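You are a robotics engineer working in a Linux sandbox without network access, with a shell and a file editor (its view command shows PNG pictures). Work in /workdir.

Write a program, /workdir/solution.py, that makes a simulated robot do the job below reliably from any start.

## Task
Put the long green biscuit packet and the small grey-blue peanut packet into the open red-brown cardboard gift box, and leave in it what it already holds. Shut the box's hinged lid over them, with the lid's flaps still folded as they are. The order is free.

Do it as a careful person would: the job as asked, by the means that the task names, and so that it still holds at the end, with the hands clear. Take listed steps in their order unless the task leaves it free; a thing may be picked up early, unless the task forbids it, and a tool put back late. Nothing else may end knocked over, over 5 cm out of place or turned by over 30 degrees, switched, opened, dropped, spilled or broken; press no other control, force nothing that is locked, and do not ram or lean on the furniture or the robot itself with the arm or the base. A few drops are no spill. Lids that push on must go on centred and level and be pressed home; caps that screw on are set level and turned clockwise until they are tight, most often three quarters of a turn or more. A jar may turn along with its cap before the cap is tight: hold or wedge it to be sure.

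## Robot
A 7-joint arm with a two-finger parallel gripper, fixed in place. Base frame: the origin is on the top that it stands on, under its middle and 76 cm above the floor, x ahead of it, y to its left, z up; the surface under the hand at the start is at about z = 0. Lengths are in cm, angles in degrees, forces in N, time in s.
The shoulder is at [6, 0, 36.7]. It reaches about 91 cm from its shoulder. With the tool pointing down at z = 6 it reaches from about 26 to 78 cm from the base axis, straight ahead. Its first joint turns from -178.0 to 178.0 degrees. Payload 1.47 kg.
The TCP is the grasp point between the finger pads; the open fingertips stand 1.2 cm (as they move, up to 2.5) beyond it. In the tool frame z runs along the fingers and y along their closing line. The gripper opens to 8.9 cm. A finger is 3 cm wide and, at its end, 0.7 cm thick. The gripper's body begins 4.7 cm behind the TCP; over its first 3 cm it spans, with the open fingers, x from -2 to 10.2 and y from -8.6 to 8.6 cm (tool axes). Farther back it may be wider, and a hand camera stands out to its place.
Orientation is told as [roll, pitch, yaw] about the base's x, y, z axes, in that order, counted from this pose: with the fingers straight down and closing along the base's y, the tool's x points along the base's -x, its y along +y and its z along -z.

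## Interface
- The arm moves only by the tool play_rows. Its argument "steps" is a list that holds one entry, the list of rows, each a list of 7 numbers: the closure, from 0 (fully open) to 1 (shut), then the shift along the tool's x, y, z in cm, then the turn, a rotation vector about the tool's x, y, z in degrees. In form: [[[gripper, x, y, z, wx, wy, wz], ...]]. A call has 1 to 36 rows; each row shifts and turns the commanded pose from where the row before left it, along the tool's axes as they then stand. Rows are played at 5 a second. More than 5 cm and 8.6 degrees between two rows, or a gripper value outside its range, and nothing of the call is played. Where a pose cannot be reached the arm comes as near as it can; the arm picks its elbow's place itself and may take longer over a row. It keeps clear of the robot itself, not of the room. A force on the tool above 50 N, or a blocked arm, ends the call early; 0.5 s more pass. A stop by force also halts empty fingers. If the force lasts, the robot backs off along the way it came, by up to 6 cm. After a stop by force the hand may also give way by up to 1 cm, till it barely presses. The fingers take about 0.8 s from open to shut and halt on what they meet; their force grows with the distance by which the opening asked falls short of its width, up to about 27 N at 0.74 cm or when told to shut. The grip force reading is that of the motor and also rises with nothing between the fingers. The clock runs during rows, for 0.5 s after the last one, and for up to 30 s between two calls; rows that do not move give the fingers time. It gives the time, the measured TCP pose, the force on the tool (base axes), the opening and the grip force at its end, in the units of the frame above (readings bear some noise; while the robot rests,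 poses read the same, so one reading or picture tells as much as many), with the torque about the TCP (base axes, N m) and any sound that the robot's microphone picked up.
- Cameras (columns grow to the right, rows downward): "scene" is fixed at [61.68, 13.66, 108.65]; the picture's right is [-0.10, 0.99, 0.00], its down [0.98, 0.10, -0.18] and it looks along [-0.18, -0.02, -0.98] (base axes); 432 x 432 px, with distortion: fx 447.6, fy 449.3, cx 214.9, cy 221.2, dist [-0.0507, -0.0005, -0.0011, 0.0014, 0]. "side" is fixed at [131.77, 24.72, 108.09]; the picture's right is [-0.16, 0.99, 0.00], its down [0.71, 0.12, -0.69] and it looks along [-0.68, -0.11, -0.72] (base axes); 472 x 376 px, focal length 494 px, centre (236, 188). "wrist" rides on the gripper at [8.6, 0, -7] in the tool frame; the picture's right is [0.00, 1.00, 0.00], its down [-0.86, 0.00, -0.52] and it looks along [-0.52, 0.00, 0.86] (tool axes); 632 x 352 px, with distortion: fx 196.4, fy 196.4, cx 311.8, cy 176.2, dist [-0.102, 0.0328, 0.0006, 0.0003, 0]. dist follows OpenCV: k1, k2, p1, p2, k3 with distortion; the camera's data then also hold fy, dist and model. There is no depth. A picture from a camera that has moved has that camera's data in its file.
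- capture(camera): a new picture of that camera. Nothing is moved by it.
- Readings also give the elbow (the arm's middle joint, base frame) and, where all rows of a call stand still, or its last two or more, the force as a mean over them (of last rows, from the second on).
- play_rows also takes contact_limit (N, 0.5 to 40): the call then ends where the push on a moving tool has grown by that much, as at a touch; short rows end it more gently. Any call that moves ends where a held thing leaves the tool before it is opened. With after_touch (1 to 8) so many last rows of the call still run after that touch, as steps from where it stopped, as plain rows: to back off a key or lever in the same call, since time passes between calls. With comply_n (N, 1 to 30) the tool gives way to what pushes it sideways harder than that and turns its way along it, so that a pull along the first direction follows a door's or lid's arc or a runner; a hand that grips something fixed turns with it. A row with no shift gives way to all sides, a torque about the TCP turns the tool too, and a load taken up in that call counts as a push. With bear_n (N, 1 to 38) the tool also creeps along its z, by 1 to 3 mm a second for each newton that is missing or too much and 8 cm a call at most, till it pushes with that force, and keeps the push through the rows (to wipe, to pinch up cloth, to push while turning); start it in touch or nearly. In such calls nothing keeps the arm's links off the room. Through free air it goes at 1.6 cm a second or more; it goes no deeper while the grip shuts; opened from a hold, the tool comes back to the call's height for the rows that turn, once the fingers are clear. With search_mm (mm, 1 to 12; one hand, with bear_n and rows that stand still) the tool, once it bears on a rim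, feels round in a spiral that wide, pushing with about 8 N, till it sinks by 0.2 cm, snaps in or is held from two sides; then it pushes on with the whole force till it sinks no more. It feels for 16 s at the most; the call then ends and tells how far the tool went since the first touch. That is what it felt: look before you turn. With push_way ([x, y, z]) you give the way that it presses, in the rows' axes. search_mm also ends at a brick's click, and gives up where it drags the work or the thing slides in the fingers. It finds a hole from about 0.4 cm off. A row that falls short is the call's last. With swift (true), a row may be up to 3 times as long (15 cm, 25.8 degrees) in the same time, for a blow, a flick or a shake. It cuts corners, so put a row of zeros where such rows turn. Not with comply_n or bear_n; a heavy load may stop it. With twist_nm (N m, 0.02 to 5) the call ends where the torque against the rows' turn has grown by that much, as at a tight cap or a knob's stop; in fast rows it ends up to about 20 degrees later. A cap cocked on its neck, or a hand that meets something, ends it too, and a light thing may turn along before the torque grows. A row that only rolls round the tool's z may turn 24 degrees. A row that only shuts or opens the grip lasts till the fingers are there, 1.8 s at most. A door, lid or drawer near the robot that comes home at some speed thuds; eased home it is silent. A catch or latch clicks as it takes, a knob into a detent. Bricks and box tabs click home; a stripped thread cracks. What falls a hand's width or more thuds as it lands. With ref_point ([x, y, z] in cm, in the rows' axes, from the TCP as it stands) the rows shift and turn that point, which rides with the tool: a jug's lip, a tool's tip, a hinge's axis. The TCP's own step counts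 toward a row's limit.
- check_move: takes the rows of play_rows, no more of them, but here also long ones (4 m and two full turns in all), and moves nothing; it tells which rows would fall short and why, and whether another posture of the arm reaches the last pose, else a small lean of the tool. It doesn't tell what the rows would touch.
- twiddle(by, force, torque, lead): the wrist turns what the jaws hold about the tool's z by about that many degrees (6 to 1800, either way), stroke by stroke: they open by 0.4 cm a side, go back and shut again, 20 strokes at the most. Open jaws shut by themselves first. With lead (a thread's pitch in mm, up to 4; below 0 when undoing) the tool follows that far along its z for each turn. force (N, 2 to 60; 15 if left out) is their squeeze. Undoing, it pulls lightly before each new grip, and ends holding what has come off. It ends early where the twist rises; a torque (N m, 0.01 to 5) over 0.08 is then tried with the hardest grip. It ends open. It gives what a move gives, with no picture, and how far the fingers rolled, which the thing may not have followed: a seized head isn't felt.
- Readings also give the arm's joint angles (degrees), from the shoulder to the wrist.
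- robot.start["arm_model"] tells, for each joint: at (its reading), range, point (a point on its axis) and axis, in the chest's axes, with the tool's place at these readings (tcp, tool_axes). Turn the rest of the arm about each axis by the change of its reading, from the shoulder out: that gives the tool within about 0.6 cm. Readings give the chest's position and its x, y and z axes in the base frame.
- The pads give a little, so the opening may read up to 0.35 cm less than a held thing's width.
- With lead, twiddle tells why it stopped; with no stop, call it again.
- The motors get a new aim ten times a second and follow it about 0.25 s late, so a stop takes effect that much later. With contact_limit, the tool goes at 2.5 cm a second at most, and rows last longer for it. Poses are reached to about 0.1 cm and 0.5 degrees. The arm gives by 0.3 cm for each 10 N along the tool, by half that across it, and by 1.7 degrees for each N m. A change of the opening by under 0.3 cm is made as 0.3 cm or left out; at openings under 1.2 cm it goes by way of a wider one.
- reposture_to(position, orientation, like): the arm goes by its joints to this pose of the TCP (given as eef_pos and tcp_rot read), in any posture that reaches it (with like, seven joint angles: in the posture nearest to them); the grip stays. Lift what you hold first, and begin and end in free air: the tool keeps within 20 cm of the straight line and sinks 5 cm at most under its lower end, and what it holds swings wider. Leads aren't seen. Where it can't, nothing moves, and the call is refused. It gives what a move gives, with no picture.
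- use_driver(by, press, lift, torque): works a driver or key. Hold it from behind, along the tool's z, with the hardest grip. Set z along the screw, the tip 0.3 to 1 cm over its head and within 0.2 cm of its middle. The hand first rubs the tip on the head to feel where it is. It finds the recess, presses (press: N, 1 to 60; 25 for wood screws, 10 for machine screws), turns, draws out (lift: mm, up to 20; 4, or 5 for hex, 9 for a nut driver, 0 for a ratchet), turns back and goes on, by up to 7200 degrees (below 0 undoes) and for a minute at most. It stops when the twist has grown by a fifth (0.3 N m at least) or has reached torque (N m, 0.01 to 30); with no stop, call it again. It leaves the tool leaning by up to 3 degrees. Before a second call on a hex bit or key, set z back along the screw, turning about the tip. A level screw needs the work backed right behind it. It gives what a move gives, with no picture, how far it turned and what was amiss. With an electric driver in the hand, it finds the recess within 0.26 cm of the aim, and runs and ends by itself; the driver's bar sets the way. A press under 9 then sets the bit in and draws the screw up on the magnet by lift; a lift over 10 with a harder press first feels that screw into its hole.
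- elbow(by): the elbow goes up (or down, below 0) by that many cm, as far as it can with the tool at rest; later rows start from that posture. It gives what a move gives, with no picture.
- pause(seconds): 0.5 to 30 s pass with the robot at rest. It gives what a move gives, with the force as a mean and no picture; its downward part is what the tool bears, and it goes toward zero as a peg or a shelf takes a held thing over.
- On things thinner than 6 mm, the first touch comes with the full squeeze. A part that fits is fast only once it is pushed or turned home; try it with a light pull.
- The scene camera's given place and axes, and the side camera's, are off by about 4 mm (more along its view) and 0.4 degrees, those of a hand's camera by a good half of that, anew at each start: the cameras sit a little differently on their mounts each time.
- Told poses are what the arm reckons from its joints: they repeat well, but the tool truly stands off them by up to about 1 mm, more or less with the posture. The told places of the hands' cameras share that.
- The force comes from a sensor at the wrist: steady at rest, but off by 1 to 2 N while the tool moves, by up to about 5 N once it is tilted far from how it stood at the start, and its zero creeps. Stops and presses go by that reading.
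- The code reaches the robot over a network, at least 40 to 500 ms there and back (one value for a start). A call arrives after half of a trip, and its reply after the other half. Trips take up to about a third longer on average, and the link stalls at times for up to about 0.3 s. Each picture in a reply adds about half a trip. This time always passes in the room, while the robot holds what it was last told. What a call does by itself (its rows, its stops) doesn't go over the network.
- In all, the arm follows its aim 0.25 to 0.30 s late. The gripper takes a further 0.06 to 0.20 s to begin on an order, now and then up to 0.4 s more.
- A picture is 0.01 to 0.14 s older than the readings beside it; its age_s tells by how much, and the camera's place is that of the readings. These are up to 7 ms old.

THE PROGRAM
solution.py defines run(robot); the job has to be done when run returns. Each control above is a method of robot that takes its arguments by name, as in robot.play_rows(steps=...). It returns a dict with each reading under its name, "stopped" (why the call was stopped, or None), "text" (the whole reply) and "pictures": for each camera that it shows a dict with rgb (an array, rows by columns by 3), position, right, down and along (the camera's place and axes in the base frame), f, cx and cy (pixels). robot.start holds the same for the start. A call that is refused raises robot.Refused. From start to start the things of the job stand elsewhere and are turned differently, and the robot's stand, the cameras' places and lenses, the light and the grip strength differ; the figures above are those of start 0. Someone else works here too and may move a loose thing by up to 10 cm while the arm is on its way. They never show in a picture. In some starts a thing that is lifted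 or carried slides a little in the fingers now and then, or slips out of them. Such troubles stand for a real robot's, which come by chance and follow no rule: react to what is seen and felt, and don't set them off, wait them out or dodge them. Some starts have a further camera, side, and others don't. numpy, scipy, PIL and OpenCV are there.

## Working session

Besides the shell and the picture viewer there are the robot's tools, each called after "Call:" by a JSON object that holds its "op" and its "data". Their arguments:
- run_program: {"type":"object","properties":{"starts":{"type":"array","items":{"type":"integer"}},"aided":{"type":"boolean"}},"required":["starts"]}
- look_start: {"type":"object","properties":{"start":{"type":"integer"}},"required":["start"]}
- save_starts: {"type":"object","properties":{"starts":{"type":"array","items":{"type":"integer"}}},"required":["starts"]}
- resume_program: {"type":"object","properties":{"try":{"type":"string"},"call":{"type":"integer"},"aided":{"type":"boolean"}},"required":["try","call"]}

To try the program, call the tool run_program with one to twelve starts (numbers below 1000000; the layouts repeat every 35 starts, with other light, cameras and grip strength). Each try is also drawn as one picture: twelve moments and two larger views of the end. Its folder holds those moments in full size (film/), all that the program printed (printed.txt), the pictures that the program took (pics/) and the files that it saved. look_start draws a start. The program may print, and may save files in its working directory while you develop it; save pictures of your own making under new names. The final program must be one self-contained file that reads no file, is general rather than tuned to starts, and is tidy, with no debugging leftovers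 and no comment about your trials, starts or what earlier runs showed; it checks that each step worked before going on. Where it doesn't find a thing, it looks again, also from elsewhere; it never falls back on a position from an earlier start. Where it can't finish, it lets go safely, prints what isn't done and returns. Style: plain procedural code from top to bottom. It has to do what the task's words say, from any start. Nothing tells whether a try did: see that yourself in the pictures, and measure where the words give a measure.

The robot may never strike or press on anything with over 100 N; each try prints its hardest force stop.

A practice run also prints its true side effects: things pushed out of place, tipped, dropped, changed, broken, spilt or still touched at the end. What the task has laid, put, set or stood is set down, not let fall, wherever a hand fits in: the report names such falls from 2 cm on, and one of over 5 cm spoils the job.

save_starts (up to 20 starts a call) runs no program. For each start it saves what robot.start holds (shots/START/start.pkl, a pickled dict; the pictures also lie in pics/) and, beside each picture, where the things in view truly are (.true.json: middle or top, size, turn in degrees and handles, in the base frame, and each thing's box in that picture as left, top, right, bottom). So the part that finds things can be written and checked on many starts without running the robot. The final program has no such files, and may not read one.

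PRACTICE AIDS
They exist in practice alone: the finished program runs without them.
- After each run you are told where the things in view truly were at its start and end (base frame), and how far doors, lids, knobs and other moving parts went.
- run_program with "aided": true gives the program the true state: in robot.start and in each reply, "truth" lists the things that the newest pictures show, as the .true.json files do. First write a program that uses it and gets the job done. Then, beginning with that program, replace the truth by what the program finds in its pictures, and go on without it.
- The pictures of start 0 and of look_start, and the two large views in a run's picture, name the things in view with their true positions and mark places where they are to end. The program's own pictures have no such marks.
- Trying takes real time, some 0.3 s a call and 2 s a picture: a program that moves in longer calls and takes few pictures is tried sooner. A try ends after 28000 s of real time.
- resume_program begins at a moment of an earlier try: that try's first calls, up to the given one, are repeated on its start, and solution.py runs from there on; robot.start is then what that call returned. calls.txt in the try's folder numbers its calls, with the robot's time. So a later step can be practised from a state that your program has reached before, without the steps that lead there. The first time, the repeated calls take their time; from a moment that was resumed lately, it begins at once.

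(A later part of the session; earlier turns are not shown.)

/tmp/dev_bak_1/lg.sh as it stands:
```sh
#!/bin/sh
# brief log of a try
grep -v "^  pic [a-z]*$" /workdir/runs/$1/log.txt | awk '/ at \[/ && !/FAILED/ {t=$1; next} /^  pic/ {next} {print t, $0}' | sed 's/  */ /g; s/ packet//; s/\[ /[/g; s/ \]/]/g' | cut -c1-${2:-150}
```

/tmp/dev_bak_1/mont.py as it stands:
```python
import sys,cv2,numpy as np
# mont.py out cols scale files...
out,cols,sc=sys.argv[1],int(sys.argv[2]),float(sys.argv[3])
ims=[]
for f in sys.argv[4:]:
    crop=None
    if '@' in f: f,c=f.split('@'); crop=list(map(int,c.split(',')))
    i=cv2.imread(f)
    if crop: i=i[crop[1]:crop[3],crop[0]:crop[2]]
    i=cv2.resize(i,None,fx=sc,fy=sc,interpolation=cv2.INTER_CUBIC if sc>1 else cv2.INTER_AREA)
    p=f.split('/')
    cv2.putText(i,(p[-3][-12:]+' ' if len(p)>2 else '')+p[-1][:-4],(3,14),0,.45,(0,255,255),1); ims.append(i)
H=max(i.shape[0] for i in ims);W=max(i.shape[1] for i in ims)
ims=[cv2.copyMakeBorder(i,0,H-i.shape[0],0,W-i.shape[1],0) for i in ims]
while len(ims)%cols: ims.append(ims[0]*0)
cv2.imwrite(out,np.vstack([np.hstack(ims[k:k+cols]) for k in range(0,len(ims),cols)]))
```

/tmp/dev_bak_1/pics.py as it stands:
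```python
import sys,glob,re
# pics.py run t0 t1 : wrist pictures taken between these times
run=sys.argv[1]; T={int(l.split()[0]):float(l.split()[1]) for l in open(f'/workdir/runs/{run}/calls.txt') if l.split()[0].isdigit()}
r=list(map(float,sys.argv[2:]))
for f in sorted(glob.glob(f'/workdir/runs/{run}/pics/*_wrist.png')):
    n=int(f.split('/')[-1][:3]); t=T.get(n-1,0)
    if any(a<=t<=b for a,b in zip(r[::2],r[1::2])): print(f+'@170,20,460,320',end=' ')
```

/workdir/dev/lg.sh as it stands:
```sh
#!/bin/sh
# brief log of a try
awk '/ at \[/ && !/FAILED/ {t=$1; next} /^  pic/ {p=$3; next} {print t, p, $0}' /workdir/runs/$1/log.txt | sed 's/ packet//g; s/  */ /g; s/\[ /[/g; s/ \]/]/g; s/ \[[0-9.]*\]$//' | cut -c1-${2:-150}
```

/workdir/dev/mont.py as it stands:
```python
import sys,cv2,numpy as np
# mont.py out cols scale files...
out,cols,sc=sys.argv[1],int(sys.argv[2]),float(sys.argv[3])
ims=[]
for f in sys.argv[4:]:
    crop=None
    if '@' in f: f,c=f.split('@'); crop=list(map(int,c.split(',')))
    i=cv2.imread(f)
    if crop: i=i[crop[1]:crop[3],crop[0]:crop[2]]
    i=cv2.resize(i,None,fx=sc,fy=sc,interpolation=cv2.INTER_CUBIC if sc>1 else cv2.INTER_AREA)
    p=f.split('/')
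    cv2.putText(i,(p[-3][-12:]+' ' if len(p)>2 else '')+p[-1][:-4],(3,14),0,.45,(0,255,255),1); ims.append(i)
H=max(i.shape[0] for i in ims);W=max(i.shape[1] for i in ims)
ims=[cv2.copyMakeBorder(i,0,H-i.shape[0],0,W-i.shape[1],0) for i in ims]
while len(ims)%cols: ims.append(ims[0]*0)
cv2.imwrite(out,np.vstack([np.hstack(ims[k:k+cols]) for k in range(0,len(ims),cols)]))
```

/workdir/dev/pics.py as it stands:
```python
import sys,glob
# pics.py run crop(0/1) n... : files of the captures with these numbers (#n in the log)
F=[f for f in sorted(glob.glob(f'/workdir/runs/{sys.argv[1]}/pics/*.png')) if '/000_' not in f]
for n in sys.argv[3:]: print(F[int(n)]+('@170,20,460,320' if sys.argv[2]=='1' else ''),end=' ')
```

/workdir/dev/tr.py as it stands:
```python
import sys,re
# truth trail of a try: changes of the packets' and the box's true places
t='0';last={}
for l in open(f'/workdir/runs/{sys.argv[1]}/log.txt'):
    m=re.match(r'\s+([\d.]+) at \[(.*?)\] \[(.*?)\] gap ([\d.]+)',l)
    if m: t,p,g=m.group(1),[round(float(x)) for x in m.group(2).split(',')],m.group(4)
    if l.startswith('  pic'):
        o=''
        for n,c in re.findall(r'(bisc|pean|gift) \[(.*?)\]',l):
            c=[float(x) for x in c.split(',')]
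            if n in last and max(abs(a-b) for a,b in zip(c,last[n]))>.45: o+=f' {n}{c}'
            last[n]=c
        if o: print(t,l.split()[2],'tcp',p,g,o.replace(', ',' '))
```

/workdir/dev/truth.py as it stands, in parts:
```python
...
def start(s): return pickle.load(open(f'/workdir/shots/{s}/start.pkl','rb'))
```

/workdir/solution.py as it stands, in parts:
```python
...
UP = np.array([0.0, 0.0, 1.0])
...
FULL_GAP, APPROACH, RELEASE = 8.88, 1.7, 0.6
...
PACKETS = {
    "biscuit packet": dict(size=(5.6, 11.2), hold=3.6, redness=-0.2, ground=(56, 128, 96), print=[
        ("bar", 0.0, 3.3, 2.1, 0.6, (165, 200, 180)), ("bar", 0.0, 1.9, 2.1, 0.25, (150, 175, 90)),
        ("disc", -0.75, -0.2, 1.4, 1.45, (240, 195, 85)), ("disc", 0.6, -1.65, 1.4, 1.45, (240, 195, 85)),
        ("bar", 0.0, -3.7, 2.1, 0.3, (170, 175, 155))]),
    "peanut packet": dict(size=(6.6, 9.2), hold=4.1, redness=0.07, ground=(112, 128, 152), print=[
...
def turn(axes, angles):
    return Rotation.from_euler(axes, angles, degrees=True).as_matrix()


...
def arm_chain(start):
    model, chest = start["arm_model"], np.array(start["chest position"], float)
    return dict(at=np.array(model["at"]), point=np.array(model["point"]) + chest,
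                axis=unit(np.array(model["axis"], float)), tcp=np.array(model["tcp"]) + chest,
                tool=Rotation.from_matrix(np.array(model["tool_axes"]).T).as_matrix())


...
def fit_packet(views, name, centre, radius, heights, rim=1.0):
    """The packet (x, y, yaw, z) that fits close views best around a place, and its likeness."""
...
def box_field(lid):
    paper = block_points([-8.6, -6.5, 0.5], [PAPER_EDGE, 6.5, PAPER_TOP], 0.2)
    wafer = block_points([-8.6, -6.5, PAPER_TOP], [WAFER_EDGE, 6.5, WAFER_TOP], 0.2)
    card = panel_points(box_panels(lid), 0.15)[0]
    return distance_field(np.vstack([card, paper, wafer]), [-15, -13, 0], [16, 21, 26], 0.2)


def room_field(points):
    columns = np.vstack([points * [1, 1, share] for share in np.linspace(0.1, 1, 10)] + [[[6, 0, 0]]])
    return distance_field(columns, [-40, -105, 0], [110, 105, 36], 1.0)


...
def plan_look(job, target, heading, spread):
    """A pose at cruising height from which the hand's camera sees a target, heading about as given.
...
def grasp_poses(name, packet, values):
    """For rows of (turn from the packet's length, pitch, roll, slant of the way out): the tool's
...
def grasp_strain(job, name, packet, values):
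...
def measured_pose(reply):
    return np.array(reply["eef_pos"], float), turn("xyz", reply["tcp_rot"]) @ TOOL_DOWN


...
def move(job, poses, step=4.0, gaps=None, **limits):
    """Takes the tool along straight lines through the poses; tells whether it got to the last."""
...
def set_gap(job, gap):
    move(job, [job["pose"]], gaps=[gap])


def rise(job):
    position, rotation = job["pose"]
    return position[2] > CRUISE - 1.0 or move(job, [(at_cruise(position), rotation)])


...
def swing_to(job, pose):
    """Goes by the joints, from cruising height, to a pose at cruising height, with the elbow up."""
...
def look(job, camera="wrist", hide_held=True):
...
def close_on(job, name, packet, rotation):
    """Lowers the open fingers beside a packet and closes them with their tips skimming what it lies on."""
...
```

View /tmp/m.png

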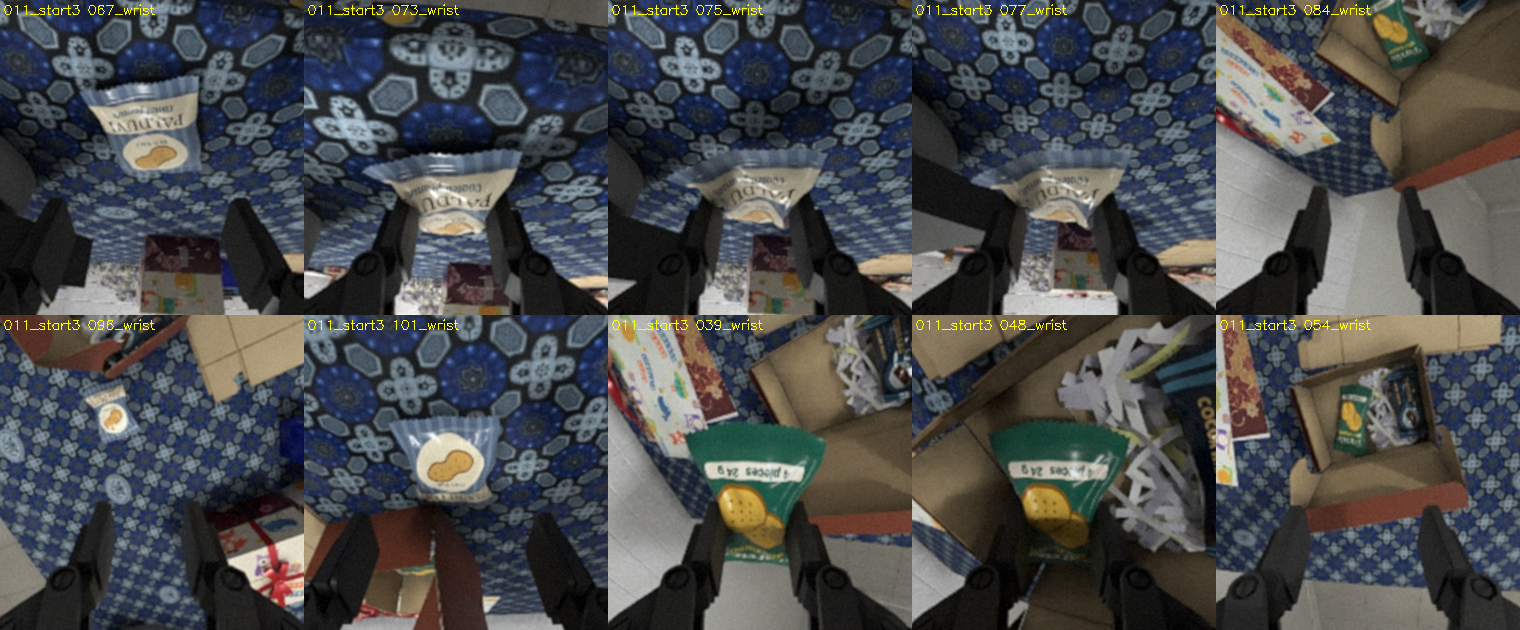

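```bash
cd /workdir; for s in 21 7 17 19 20 23 26 18 29; do echo "== $s"; python3 dev/tr.py 011_start$s; done 2>&1 | cut -c1-100
```

```text
== 21
69.4 #15 tcp [65, 55, 8] 3.52  bisc[66.6 54.7 5.6]
79.6 #16 tcp [62, 38, 28] 3.52  bisc[62.8 53.9 0.9]
134.0 #27 tcp [60, 54, 8] 3.4  bisc[61.0 53.9 5.8]
145.0 #28 tcp [62, 37, 28] 3.4  bisc[61.6 38.0 25.3]
154.8 #33 tcp [44, 40, 28] 3.36  bisc[43.5 40.3 25.1]
158.3 #34 tcp [55, 18, 28] 3.36  bisc[54.1 18.1 25.2]
161.1 #35 tcp [51, -21, 28] 3.36  bisc[50.1 -21.0 25.1]
169.0 #38 tcp [43, 40, 28] 3.36  bisc[43.4 40.4 25.1]
172.7 #39 tcp [55, 18, 28] 3.36  bisc[53.9 18.1 25.1]
175.5 #40 tcp [51, 21, 28] 3.36  bisc[50.5 19.9 25.0]
185.2 #43 tcp [44, 40, 28] 3.36  bisc[43.7 40.5 25.1]
188.8 #44 tcp [55, 18, 28] 3.36  bisc[54.1 18.1 25.0]
191.7 #45 tcp [51, -21, 28] 3.36  bisc[50.7 -19.7 24.9]
219.1 #53 tcp [62, 30, 28] 3.68  bisc[49.6 -11.5 0.9]
252.3 #64 tcp [49, -12, 8] 3.4  bisc[49.6 -11.8 5.8]
262.0 #65 tcp [63, 37, 28] 3.4  bisc[62.6 37.0 25.6]
268.1 #70 tcp [43, 39, 28] 3.4  bisc[43.1 39.1 25.6]
271.6 #71 tcp [55, 18, 28] 3.4  bisc[55.5 18.2 25.5]
278.6 #72 tcp [63, 37, 28] 3.4  bisc[62.7 37.0 25.6]
285.7 #77 tcp [51, -21, 28] 3.4  bisc[51.0 -21.1 25.4]
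293.3 #80 tcp [43, 40, 28] 3.4  bisc[42.3 39.0 25.0]
296.8 #81 tcp [55, 19, 28] 3.4  bisc[55.6 18.3 25.0]
305.3 #82 tcp [62, 37, 28] 3.36  bisc[62.6 36.9 24.6]
315.4 #84 tcp [62, 37, 5] 3.68  bisc[63.9 35.3 3.1]
349.9 #94 tcp [26, 16, 8] 4.08  pean[25.4 16.1 5.8]
351.5 #95 tcp [26, 16, 12] 4.08  pean[25.5 16.1 9.4]
362.0 #96 tcp [60, 36, 28] 4.08  pean[59.4 36.6 25.8]
368.2 #98 tcp [60, 36, 6] 4.08  pean[59.3 36.6 3.3]
375.8 #99 tcp [56, 40, 28] 7.2  pean[59.3 36.7 2.7]
401.0 #101 tcp [62, 31, 28] 0.0  bisc[63.8 35.6 2.1]
== 7
154.8 #50 tcp [62, 57, 8] 3.55  bisc[63.1 57.8 5.9]
169.2 #51 tcp [50, 35, 28] 3.53  bisc[49.7 34.9 25.6]
186.3 #56 tcp [50, 34, 5] 3.53  bisc[50.1 34.5 2.1]
193.8 #57 tcp [43, 34, 28] 6.24  bisc[50.1 34.4 1.0]
222.8 #66 tcp [28, 25, 8] 4.08  pean[28.0 25.2 6.3]
235.4 #67 tcp [48, 32, 28] 4.08  pean[47.5 32.5 26.5]
241.4 #69 tcp [47, 32, 6] 4.08  pean[47.4 32.6 4.5]
248.5 #70 tcp [44, 35, 28] 7.15  pean[47.1 33.0 2.7]
== 17
119.7 #34 tcp [32, 26, 8] 3.52  bisc[32.6 26.1 5.6]
130.9 #35 tcp [52, 24, 28] 3.52  bisc[51.7 24.1 25.3]
138.5 #37 tcp [52, 23, 5] 3.52  bisc[51.7 24.0 2.1]
148.9 #38 tcp [51, 18, 28] 6.2  bisc[51.8 23.7 1.0]
184.3 #47 tcp [27, 18, 8] 4.0  pean[26.4 17.2 5.9]
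186.6 #48 tcp [27, 18, 12] 4.0  pean[26.5 17.3 9.4]
200.4 #49 tcp [51, 24, 28] 4.0  pean[50.5 24.5 25.8]
212.5 #52 tcp [51, 24, 7] 4.0  pean[50.5 24.6 4.5]
221.0 #53 tcp [45, 26, 28] 7.19  pean[50.5 24.7 2.7]
== 19
61.5 #15 tcp [27, -42, 8] 3.56  bisc[27.4 -41.7 5.9]
72.0 #16 tcp [30, -66, 28] 3.53  bisc[29.7 -65.5 26.0]
79.2 #18 tcp [30, -66, 4] 3.53  bisc[29.7 -65.6 2.4]
87.3 #19 tcp [35, -63, 28] 6.24  bisc[29.7 -65.4 1.0]
130.6 #28 tcp [8, -21, 8] 3.93  pean[9.6 -20.9 0.9]
143.8 #30 tcp [8, -21, 28] 7.19  pean[9.1 -22.5 0.8]
180.2 #38 tcp [10, -23, 8] 3.99  pean[9.4 -22.1 5.7]
194.9 #39 tcp [31, -65, 28] 3.96  pean[17.3 -53.5 0.9]
232.2 #50 tcp [17, -54, 8] 4.09  pean[17.4 -53.6 6.2]
244.1 #51 tcp [30, -64, 28] 4.09  pean[29.8 -63.6 26.4]
251.3 #53 tcp [30, -64, 5] 4.09  pean[29.7 -63.7 3.4]
259.4 #54 tcp [27, -63, 28] 7.16  pean[29.8 -63.6 2.6]
== 20
55.5 #15 tcp [49, -43, 8] 3.52  bisc[48.6 -42.5 5.9]
65.1 #16 tcp [6, -39, 28] 3.52  bisc[5.8 -39.1 26.1]
71.4 #18 tcp [6, -39, 4] 3.52  bisc[5.7 -39.1 2.4]
78.5 #19 tcp [8, -45, 28] 6.24  bisc[5.8 -39.1 1.0]
118.8 #26 tcp [13, -25, 28] 0.0  pean[12.9 -23.2 0.8]
152.2 #39 tcp [14, -24, 8] 4.04  pean[13.1 -23.4 5.8]
154.1 #40 tcp [14, -24, 11] 4.04  pean[13.2 -23.4 9.3]
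166.0 #41 tcp [9, -41, 28] 4.04  pean[8.5 -41.0 25.5]
176.0 #44 tcp [9, -41, 6] 4.04  pean[8.5 -40.9 3.6]
183.4 #45 tcp [8, -45, 28] 7.25  pean[8.7 -40.7 2.7]
== 23
79.1 #15 tcp [84, 0, 8] 3.56  bisc[85.0 -0.7 5.7]
88.7 #16 tcp [80, -20, 28] 3.56  bisc[81.0 -20.8 25.4]
94.8 #18 tcp [80, -20, 5] 3.56  bisc[81.0 -20.8 2.6]
102.0 #19 tcp [78, -14, 28] 6.16  bisc[80.8 -20.9 1.9]
130.0 #28 tcp [34, -4, 8] 4.03  pean[34.1 -4.2 5.8]
131.6 #29 tcp [34, -3, 11] 4.03  pean[34.3 -3.8 9.3]
143.4 #30 tcp [80, -21, 28] 4.03  pean[80.4 -20.7 25.8]
149.4 #32 tcp [80, -20, 6] 4.03  pean[80.4 -20.6 3.9]
== 26
76.8 #15 tcp [87, 4, 8] 3.6  bisc[87.5 4.1 5.8]
87.2 #16 tcp [82, -16, 28] 3.6  bisc[82.6 -17.0 25.5]
95.3 #18 tcp [82, -16, 5] 3.6  bisc[82.6 -17.0 2.7]
104.3 #19 tcp [80, -13, 28] 6.21  bisc[82.5 -16.9 1.6]
147.1 #28 tcp [35, 6, 8] 4.05  pean[35.1 6.3 5.6]
149.8 #29 tcp [35, 6, 12] 4.05  pean[35.1 6.3 9.1]
165.6 #30 tcp [82, -16, 28] 4.05  pean[82.6 -16.6 25.4]
178.7 #33 tcp [82, -16, 6] 4.05  pean[82.6 -16.5 3.7]
188.9 #34 tcp [76, -20, 28] 7.23  pean[82.5 -16.3 3.1]
== 18
48.7 #15 tcp [47, 60, 8] 3.6  bisc[46.6 59.5 5.9]
57.9 #16 tcp [50, 36, 28] 3.6  bisc[49.8 35.8 26.0]
67.5 #19 tcp [50, 36, 4] 3.6  bisc[49.7 35.7 2.4]
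74.3 #20 tcp [51, 29, 28] 6.2  bisc[49.8 35.7 1.0]
99.5 #29 tcp [36, 51, 8] 4.08  pean[35.6 51.2 6.2]
107.3 #30 tcp [52, 33, 28] 4.08  pean[52.0 33.4 26.5]
116.5 #33 tcp [52, 33, 6] 4.08  pean[52.0 33.5 4.0]
123.4 #34 tcp [51, 29, 28] 7.16  pean[51.9 33.2 2.7]
== 29
48.3 #15 tcp [55, 42, 8] 3.51  bisc[55.1 41.6 5.9]
57.8 #16 tcp [35, 16, 28] 3.51  bisc[35.3 15.6 26.0]
64.3 #18 tcp [35, 16, 4] 3.51  bisc[35.2 15.6 2.5]
71.6 #19 tcp [35, 10, 28] 6.21  bisc[35.2 15.7 1.0]
```

```bash
cd /workdir; dev/lg.sh 011_start21 130 | sed -n '6,200p' | grep -v "right_col\|in_reach\|box_moved () -> F\|find_pack"; dev/lg.sh 011_start29 150 | tail -12
```

```text
30.8 #11 fit_packet (biscuit [66.4 54.6 100. 1.3] 14.00) -> ([66.8 55. 94. 1.3] 0.82)
30.8 #11 plan_transfer (biscuit [66.8 55. 94. 1.3]) -> ([198. 40. 9. 0.07 2.57 0.07 2.7 78.92 27.33 -8.04] 5.26)
56.6 #12 fit_box 1 ([59.14 35.68 37.25 100.] 0.17) before 19/45 after 21
59.0 #13 fit_packet (biscuit [66.8 55. 94. 1.3] 3.00) -> ([66.75 54.95 94. 1.3] 0.82)
69.4 #15 held [-0.08 -0.05 0.06] swing 0.8 q 0.94
71.7 #15 plan_place (biscuit <15>) -> ([3.81 0.02 2.32 85.32 31.51 3.27] 0.84)
79.6 #16 held [-0.22 -0.8 -0.02] swing 2.4 q 0.16
81.7 #17 held [-0.23 0.28 0.21] swing -2.4 q 0.49
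83.8 #17 lay_in_box (biscuit) -> False
85.5 #18 fit_packet (biscuit [58.62 36.05 32.75 100.] 6.00 -0.70) -> ([60.02 29.85 80. 4.3] 0.23)
85.5 #18_in_box (biscuit) -> None
93.3 #23 fit_packet (biscuit [62.2 53.4 100. 1.3] 14.00) -> ([62.85 53.8 112. 1.3] 0.77)
93.3 #23 plan_transfer (biscuit [62.85 53.8 112. 1.3]) -> ([163.57 38.39 5.39 0.58 3.91 0.09 2.65 88.51 31.6 5.1] 3.48)
111.0 #24 fit_box 1 ([59.52 35.97 40.25 100.] 0.81) before 91/123 after 99
113.6 #25 fit_packet (biscuit [62.85 53.8 112. 1.3] 3.00) -> ([62.8 53.75 114. 1.3] 0.78)
134.0 #27 held [-0.04 -0.03 0.08] swing 0.5 q 0.97
136.5 #27 plan_place (biscuit <15>) -> ([3.72 0.01 2.4 88.46 29.66 2.9] 0.80)
145.0 #28 held [-0.1 -0.18 0.1] swing 0.3 q 0.83
145.0 #29 fit_box 1 ([59.83 34.55 33.15 100.] 0.14) before -32/51 after 17
145.0 #29 box_moved () -> True
145.0 #32 find_boxes (100.00) -> (([59.9 34.5 34. 100.] 0.40) ([56.5 -18.5 60. 100.] 0.01) ([59.7 -17.3 154. 100.] 0.01) ([57.7 -1
158.3 #34 fit_box 2 ([58.85 35.7 33.6 100.] 0.48) before 105/217 after 104
158.3 #34 inspect_box ([59.9 34.5 34. 100.]) -> None
161.1 #37 find_boxes (100.00) -> (([59.9 34.5 34. 100.] 0.40) ([59.9 34.5 34. 100.] 0.40) ([59.7 34.5 34. 100.] 0.40) ([74.9 -11.1
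172.7 #39 fit_box 2 ([58.85 35.7 33.6 100.] 0.48) before 103/215 after 103
172.7 #39 inspect_box ([59.9 34.5 34. 100.]) -> None
175.5 #42 find_boxes (100.00) -> (([60.1 34.5 34. 100.] 0.42) ([60.1 34.5 34. 100.] 0.42) ([59.9 34.5 34. 100.] 0.42) ([59.9 34.5 
188.8 #44 fit_box 2 ([58.83 35.69 33.55 100.] 0.48) before 93/216 after 104
188.8 #44 inspect_box ([60.1 34.5 34. 100.]) -> None
191.7 #47 find_boxes (100.00) -> (([59.5 34.5 34. 100.] 0.38) ([59.5 34.5 34. 100.] 0.38) ([59.7 34.5 36. 100.] 0.38) ([59.7 34.5 
202.2 #49 fit_box 2 ([59.42 34.73 32.5 100.] 0.51) before 106/216 after 110
202.2 #49 fit_lid ([59.42 34.73 32.5 100.] <33>) -> [59.42 34.73 32.5 100.]
202.2 #49 inspect_box ([59.5 34.5 34. 100.]) -> ({} {})
202.2 #49 plan_place (biscuit <15>) -> ([3.65 -0. 2.27 87.31 29.18 3.18] 0.80)
213.2 #50 held [0.58 0.2 0.46] swing 1.2 q 0.22
215.4 #51 held [-1.21 0.79 1.2] swing -0.5 q 0.38
217.5 #51 lay_in_box (biscuit) -> False
219.1 #52 fit_packet (biscuit [59.42 34.73 32.5 100.] 6.00 -0.70) -> ([63.02 29.93 256. 2.3] 0.24)
219.1 #52_in_box (biscuit) -> None
230.3 #60 fit_packet (biscuit [49. -11.4 20. 1.3] 14.00) -> ([49.55 -11.65 14. 1.3] 0.76)
230.3 #60 plan_transfer (biscuit [49.55 -11.65 14. 1.3]) -> ([175.7 -17.51 -4.87 0.18 3.93 -0.04 2.64 -90.3 -11.75 -4.57] 1.76)
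235.5 #61 fit_box 1 ([59.27 35.78 43. 100.] 0.12) before 9/127 after 15
237.7 #62 fit_packet (biscuit [49.55 -11.65 14. 1.3] 3.00) -> ([49.5 -11.55 14. 1.3] 0.70)
252.3 #64 held [0.11 -0. 0.06] swing -0.2 q 0.94
254.6 #64 plan_place (biscuit <15>) -> ([3.81 -0.02 2.37 -90.32 -11.14 -1.89] 0.55)
262.0 #65 held [-0.15 0.03 0.09] swing 0.2 q 0.82
262.0 #66 fit_box 1 ([58.74 36. 32.5 100.] 0.16) before 5/35 after 19
262.0 #66 box_moved () -> True
262.0 #69 find_boxes (100.00) -> (([59.9 34.9 36. 100.] 0.27) ([56.5 -18.5 60. 100.] 0.01) ([58.9 -17.7 148. 100.] 0.01) ([57.7 -1
271.6 #71 fit_box 2 ([59.45 34.82 32.65 100.] 0.53) before 95/206 after 109
271.6 #71 fit_lid ([59.45 34.82 32.65 100.] <33>) -> [59.45 34.82 32.65 96.]
271.6 #71 inspect_box ([59.9 34.9 36. 100.]) -> ({} {})
271.6 #71 plan_place (biscuit <15>) -> ([3.78 -0.01 2.26 -90.75 -9.31 -1.68] 0.49)
278.6 #72 held [-0.04 -0.06 0.14] swing 0.1 q 0.99
278.6 #73 fit_box 1 ([58.77 36.02 32.65 96.] 0.19) before 6/35 after 23
278.6 #73 box_moved () -> True
278.6 #76 find_boxes (96.00) -> (([56.5 -18.5 60. 96.] 0.01) ([58.9 -17.7 148. 96.] 0.01) ([57.7 -18.1 248. 96.] 0.01) ([59.5 -17.
285.7 #79 find_boxes (96.00) -> (([59.3 35.3 36. 96.] 0.50) ([59.3 35.3 36. 96.] 0.50) ([76.9 -8.1 210. 96.] 0.00) ([76.5 -13.3 29
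296.8 #81 fit_box 2 ([58.85 35.53 32.65 96.] 0.71) before 126/203 after 145
296.8 #81 fit_lid ([58.85 35.53 32.65 96.] <33>) -> [58.85 35.53 32.65 92.]
296.8 #81 inspect_box ([59.3 35.3 36. 96.]) -> ({} {})
296.8 #81 plan_place (biscuit <15>) -> ([3.85 -0.03 2.18 -91.23 -11.86 -1.53] 0.43)
305.3 #82 held [-0.66 0.31 0.45] swing -4.0 q 0.31
307.3 #83 held [0.39 0. -0.39] swing -0.2 q 0.86
321.0 #84 lay_in_box (biscuit) -> True
322.7 #85 fit_packet (biscuit [58.85 35.53 32.65 92.] 6.00 -0.70) -> ([64.45 34.73 230. 1.3] 0.61)
322.7 #85_in_box (biscuit) -> [4.28 -3.69 197.35 1.3]
332.6 #90 fit_packet (peanut [24.4 15.6 280. 1.3] 14.00) -> ([25.35 16. 282. 1.3] 0.88)
332.6 #90 plan_transfer (peanut [25.35 16. 282. 1.3]) -> ([0.18 -15.55 0.98 0.15 1.87 0.46 3.11 -99.8 -13.27 3.37] 1.57)
340.1 #92 fit_packet (peanut [25.35 16. 282. 1.3] 3.00) -> ([25.05 15.8 280. 1.3] 0.83)
349.9 #94 held [-0.28 -0.01 0.89] swing 0.2 q 0.76
351.5 #95 held [0.1 -0.01 -0.02] swing -0.0 q 0.94
355.2 #95 plan_place (peanut <15>) -> ([1.09 0.9 2.74 -91.87 -13.58 0.53] 1.15)
362.0 #96 held [0.13 0.01 0.01] swing 0.8 q 0.71
362.0 #97 fit_box 1 ([58.7 35.91 32.25 92.] 0.20) before 12/35 after 24
374.1 #98 lay_in_box (peanut) -> True
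375.8 #99 fit_packet (peanut [58.85 35.53 32.65 92.] 6.00 -0.70) -> ([59.4 36.88 212. 1.3] 0.83)
375.8 #99_in_box (peanut) -> [1.19 0.84 179.35 1.3]
375.8 #99 plan_lid () -> ([-0.02 11.01 89.8 -0.02 -0.14] 0.00)
382.4 #100 fit_box 1 ([58.93 35.68 33.8 92.] 0.96) before 162/169 after 163
401.0 #101 fit_lid ([58.85 35.53 32.65 92.] <66>) -> [58.85 35.53 32.65 0.]
71.6 #22 find_packets (peanut) -> (([21.4 6.6 200. 1.3] 0.74) ([15.4 -21. 200. 1.3] 0.54) ([92.2 -27. 120. 1.3] 0.53) ([8.2 -57. 140. 1.3] 0.50))
80.2 #24 fit_packet (peanut [21.4 6.6 200. 1.3] 14.00) -> ([20.5 6.35 198. 1.3] 0.40)
86.2 #26 fit_packet (peanut [15.4 -21. 200. 1.3] 14.00) -> ([20.35 -26.85 268. 1.3] 0.30)
90.1 #29 find_packets (peanut) -> (([21.4 6. 200. 1.3] 0.67) ([56.2 6.6 140. 1.3] 0.43) ([8.2 -58.2 140. 1.3] 0.43) ([34. 34.8 80. 1.3] 0.42))
96.8 #31 fit_packet (peanut [21.4 6. 200. 1.3] 14.00) -> ([20.6 6.4 198. 1.3] 0.48)
101.8 #33 fit_packet (peanut [56.2 6.6 140. 1.3] 14.00) -> ([57.4 7.4 134. 1.3] 0.45)
105.0 #36 find_packets (peanut) -> (([20.8 6.6 200. 1.3] 0.65) ([33.4 36.6 80. 1.3] 0.42) ([56.8 7.2 140. 1.3] 0.40) ([73. 25.8 320. 1.3] 0.39))
111.4 #38 fit_packet (peanut [20.8 6.6 200. 1.3] 14.00) -> ([20.55 6.35 198. 1.3] 0.40)
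116.4 #40 fit_packet (peanut [33.4 36.6 80. 1.3] 14.00) -> ([33.95 37. 88. 1.3] 0.44)
120.6 #43 find_packets (peanut) -> (([21.4 6. 200. 1.3] 0.53) ([-0.2 -65.4 120. 1.3] 0.52) ([8.2 -58.8 140. 1.3] 0.49) ([20.2 -52.2 280. 1.3] 0.42))
126.9 #45 fit_packet (peanut [21.4 6. 200. 1.3] 14.00) -> ([20.45 6.4 200. 1.3] 0.49)
134.6 #47 fit_packet (peanut [-0.2 -65.4 120. 1.3] 14.00) -> ([-1. -67.25 126. 1.3] 0.61)
```

```bash
cd /workdir; python3 dev/mont.py /tmp/m.png 5 1.05 $(python3 dev/pics.py 011_start21 1 14 15 27 28 49 64 82 84 85) $(python3 dev/pics.py 011_start29 1 24) $(python3 dev/pics.py 011_start19 1 26 27 28 37 38);  dev/lg.sh 011_start19 130 | grep "plan_tr\|held"; dev/lg.sh 011_start7 130 | grep -v "right_col\|in_reach\|box_moved () -> F\|find_pack" | sed -n '2,22p'
```

```text
36.2 #11 plan_transfer (biscuit [27.3 -41.45 340. 1.3]) -> ([182.73 -7.19 1.16 0.27 3.7 0.06 2.57 -90.27 -3.49 -0.05] 0.73)
61.5 #15 held [-0.01 -0.05 0.09] swing 0.0 q 0.95
72.0 #16 held [0.01 0.06 0.09] swing 0.3 q 0.85
100.0 #24 plan_transfer (peanut [7.5 -20.4 268. 1.3]) -> ([163.3 24.92 7.44 0.05 1.79 0.29 3.16 159.48 18.6 11.56] 3.70)
130.6 #28 held [-2.5 -0.52 1.53] swing 3.6 q 0.53
132.7 #29 held [-0.55 -0.26 1.41] swing 1.5 q 0.90
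153.0 #34 plan_transfer (peanut [9. -22.4 268. 1.3]) -> ([-5.04 -17.98 -3.61 0.14 1.29 0.47 3.05 -79.38 -13.96 -0.69] 2.32)
180.2 #38 held [0.17 -0.06 0.39] swing -0.7 q 0.79
194.9 #39 held [-0.54 0.09 -0.13] swing -1.2 q 0.29
197.5 #40 held [-1.35 -0.36 0.2] swing 4.0 q 0.57
212.2 #46 plan_transfer (peanut [17.05 -53.4 188. 1.3]) -> ([-2.45 -2.71 1.61 0.47 3.29 0.28 3.09 -95.43 -3.94 1.46] 1.49)
232.2 #50 held [0. -0.02 0.06] swing 0.3 q 0.89
244.1 #51 held [-0.01 -0.13 0.26] swing -0.3 q 0.71
17.5 #6 mount_error ([47.3 31.5 60. 100.]) -> [0.15 -0.11 0.17 0.02 -0.27 0.04]
17.5 #6 fit_box 4 ([47.59 31.65 60.35 100.] 0.91) before 317/365 after 331
17.5 #6 fit_lid ([47.59 31.65 60.35 100.] <33>) -> [47.59 31.65 60.35 100.]
17.5 #6 inspect_box ([47.3 31.5 60. 100.]) -> ({} {} {} {})
28.6 #11 fit_packet (biscuit [62.2 58.2 300. 1.3] 14.00) -> ([63.55 58.1 292. 1.3] 0.81)
28.6 #11 plan_transfer (biscuit [63.55 58.1 292. 1.3]) -> ([184.33 -32.54 1.52 0.7 3.82 -0.03 2.53 -91.38 -23.17 -1.63] 2.11)
38.7 #13 fit_packet (biscuit [63.55 58.1 292. 1.3] 3.00) -> ([62.95 58.05 112. 1.3] 0.65)
49.2 #18 fit_packet (biscuit [63.4 58.2 300. 1.3] 14.00) -> ([63.4 58.1 292. 1.3] 0.81)
49.2 #18 plan_transfer (biscuit [63.4 58.1 292. 1.3]) -> ([183.32 -31.96 2.23 0.77 3.25 -0.15 2.65 -85.48 -25.2 -1.2] 2.25)
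59.9 #20 fit_packet (biscuit [63.4 58.1 292. 1.3] 3.00) -> ([62.95 58.05 112. 1.3] 0.65)
70.6 #25 fit_packet (biscuit [63.4 58.2 300. 1.3] 14.00) -> ([63.55 58.1 292. 1.3] 0.81)
70.6 #25 plan_transfer (biscuit [63.55 58.1 292. 1.3]) -> ([184.33 -32.54 1.52 0.7 3.82 -0.03 2.53 -91.38 -23.17 -1.63] 2.11)
80.2 #27 fit_packet (biscuit [63.55 58.1 292. 1.3] 3.00) -> ([62.95 58.05 112. 1.3] 0.65)
90.9 #32 fit_packet (biscuit [63.4 58.2 300. 1.3] 14.00) -> ([63.4 58.1 292. 1.3] 0.81)
90.9 #32 plan_transfer (biscuit [63.4 58.1 292. 1.3]) -> ([182.12 -34.9 -1.61 1. 3.87 -0.02 2.5 -93.09 -30.5 -2.58] 2.46)
101.1 #34 fit_packet (biscuit [63.4 58.1 292. 1.3] 3.00) -> ([62.95 58.05 112. 1.3] 0.62)
111.7 #39 fit_packet (biscuit [62.8 57.6 300. 1.3] 14.00) -> ([63.45 58.15 292. 1.3] 0.81)
111.7 #39 plan_transfer (biscuit [63.45 58.15 292. 1.3]) -> ([183.78 -32.23 1.89 0.63 3.87 -0.02 2.54 -98.91 -23.74 -0.79] 2.26)
122.0 #41 fit_packet (biscuit [63.45 58.15 292. 1.3] 3.00) -> ([63. 58.1 112. 1.3] 0.65)
133.4 #46 fit_packet (biscuit [63.4 58.2 300. 1.3] 14.00) -> ([63.55 58.1 292. 1.3] 0.81)
133.4 #46 plan_transfer (biscuit [63.55 58.1 292. 1.3]) -> ([185.95 -31.88 1.36 0.12 3.67 0.03 2.48 -98.61 -21.84 0.81] 2.25)
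```

View /tmp/m.png

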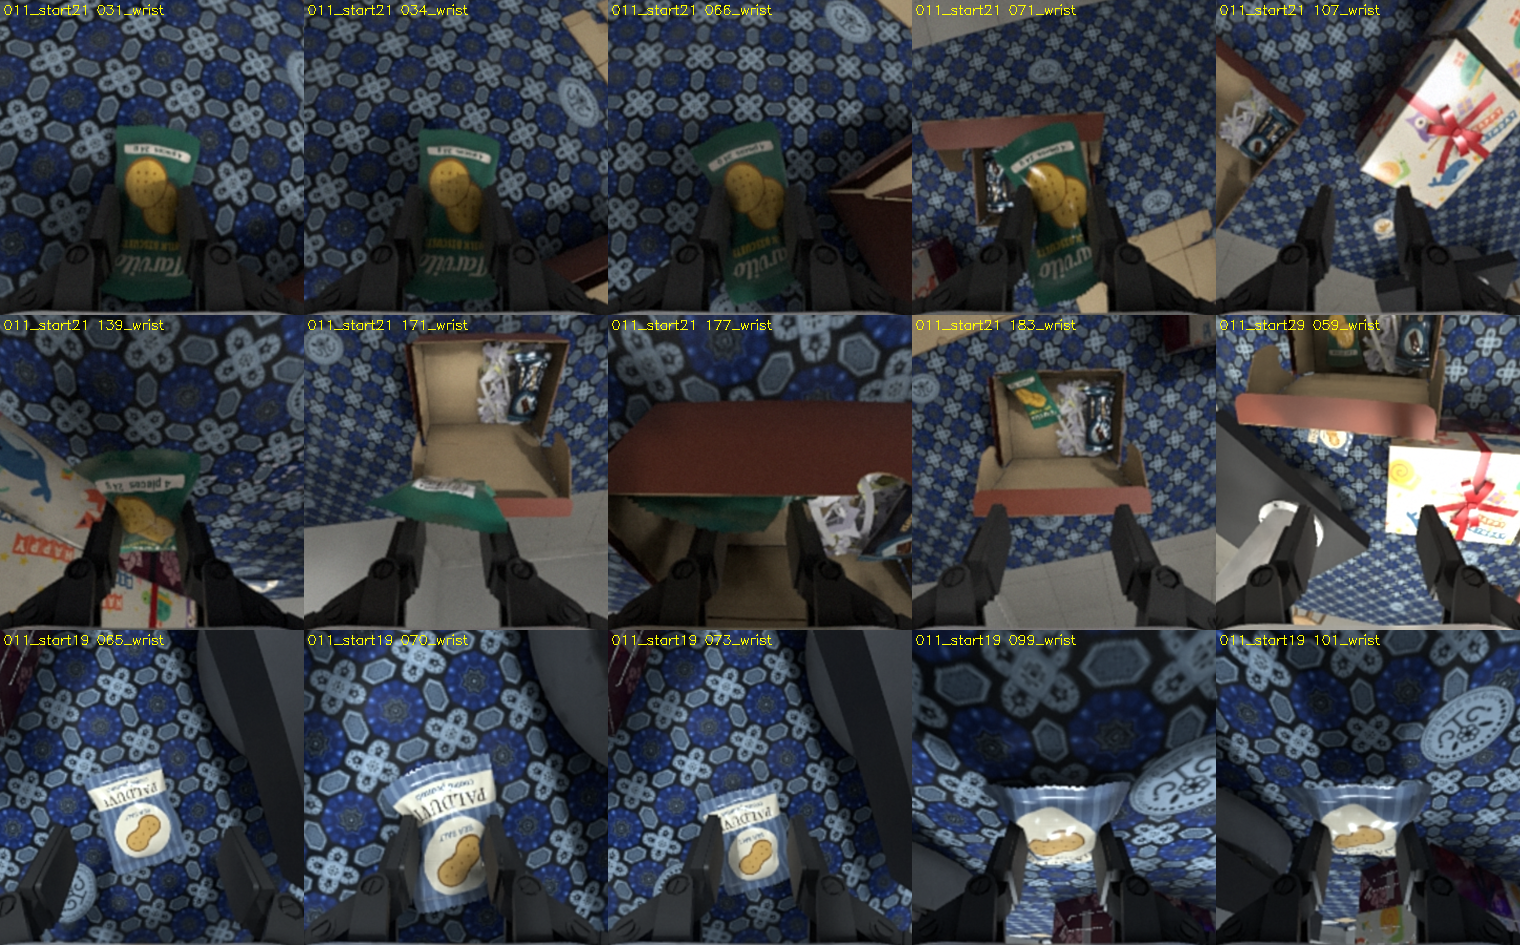

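```bash
cd /workdir/dev; cat > x_creep.py <<'E'

np.set_printoptions(precision=1, suppress=True, linewidth=200)
def run(robot):
    job = dict(robot=robot, arm=arm_chain(robot.start), cameras=[], reply=robot.start, pose=measured_pose(robot.start), gap=FULL_GAP, mount=np.zeros(6), held=None, packed={})
    T = {t["name"]: t for t in robot.start["truth"][::-1]}
    b = T["gift box"]; job.update(box=np.array([*b["centre"][:2], b["yaw"], 100.]), card=box_field(100.), room=room_field(np.zeros((0, 3))))
    rb = np.hypot(b["centre"][0] - 6, b["centre"][1])
    A = [(0,0,0,0),(15,0,0,0),(-15,0,0,0),(0,0,15,0),(25,0,0,0),(25,5,15,0),(0,0,0,1.4)]
    B = [(0,0,0,.7),(-15,0,0,.7),(25,0,0,.7),(25,5,15,.7),(-15,0,0,1.4),(25,0,0,1.4),(25,5,15,1.4)]
    name, trials = {35: ("biscuit packet", A), 32: ("biscuit packet", B), 67: ("peanut packet", A), 62: ("peanut packet", B)}[min((35,32,67,62), key=lambda r: abs(r - rb))]
    packet = np.array([*T[name]["centre"][:2], T[name]["yaw"], 1.3]); W = PACKETS[name]["size"][0]; H = PACKETS[name]["hold"]; home = packet.copy()
    def true():
        r = robot.capture(camera="wrist")
        c = [t["centre"] for t in r["truth"] if t["name"] == name]
        return np.array(min(c, key=lambda c: np.linalg.norm(c[:2] - packet[:2]))) if c else np.full(3, np.nan)
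    for trial in trials:
        swing_to(job, plan_look(job, np.r_[packet[:2], 1.3], np.degrees(np.arctan2(packet[1], packet[0] - 6)), 60.))
        packet, q = fit_packet([look(job)], name, packet, 12.0, [1.3])
        if q < .55: print("lost", q); return
        PACKETS[name]["hold"] = H - trial[3]
        vals = np.array([[f + trial[2], trial[0], trial[1], 0] for f in (0, 180)], float)
        cs = grasp_strain(job, name, packet, vals); v = vals[cs.argmin()][None]
        (R,), (p,), (way,) = grasp_poses(name, packet, v)
        swing_to(job, (p + way, R)); move(job, [(p + .2 * way, R)], gaps=[W + APPROACH]); close_on(job, name, packet, R)
        F = job["reply"]["finger_force"]
        rel = lambda: (true() - measured_pose(job["reply"])[0]) @ measured_pose(job["reply"])[1]
        r0 = rel(); move(job, [(p + 8 * UP, R)], 1.5); out = [rel() - r0]
        h = np.r_[home[:2], 12.]
        for k in range(3):
            path = [(h + a, turn("xyz", e) @ R) for a, e in (([4,0,0],[18,0,20]), ([0,4,3],[0,18,0]), ([-4,0,0],[-18,0,-20]), ([0,-4,3],[0,-18,0]), ([0,0,0],[0,0,0]))]
            move(job, path, 4.); robot.pause(seconds=3.); out.append(rel() - r0)
            if np.linalg.norm(out[-1]) > 4: break
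        if np.linalg.norm(out[-1]) < 4: move(job, [(np.r_[home[:2], p[2] + .3], R)], 1.)
        set_gap(job, W + RELEASE); rise(job); packet[:2] = true()[:2]
        print(trial, f"q{q:.2f} F{F}", *out)
E
cat p1_* p2_* p3_* p4_* x_creep.py > ../solution.py; python3 -c "compile(open('../solution.py').read(),'s','exec')"
```

```text
(no output)
```

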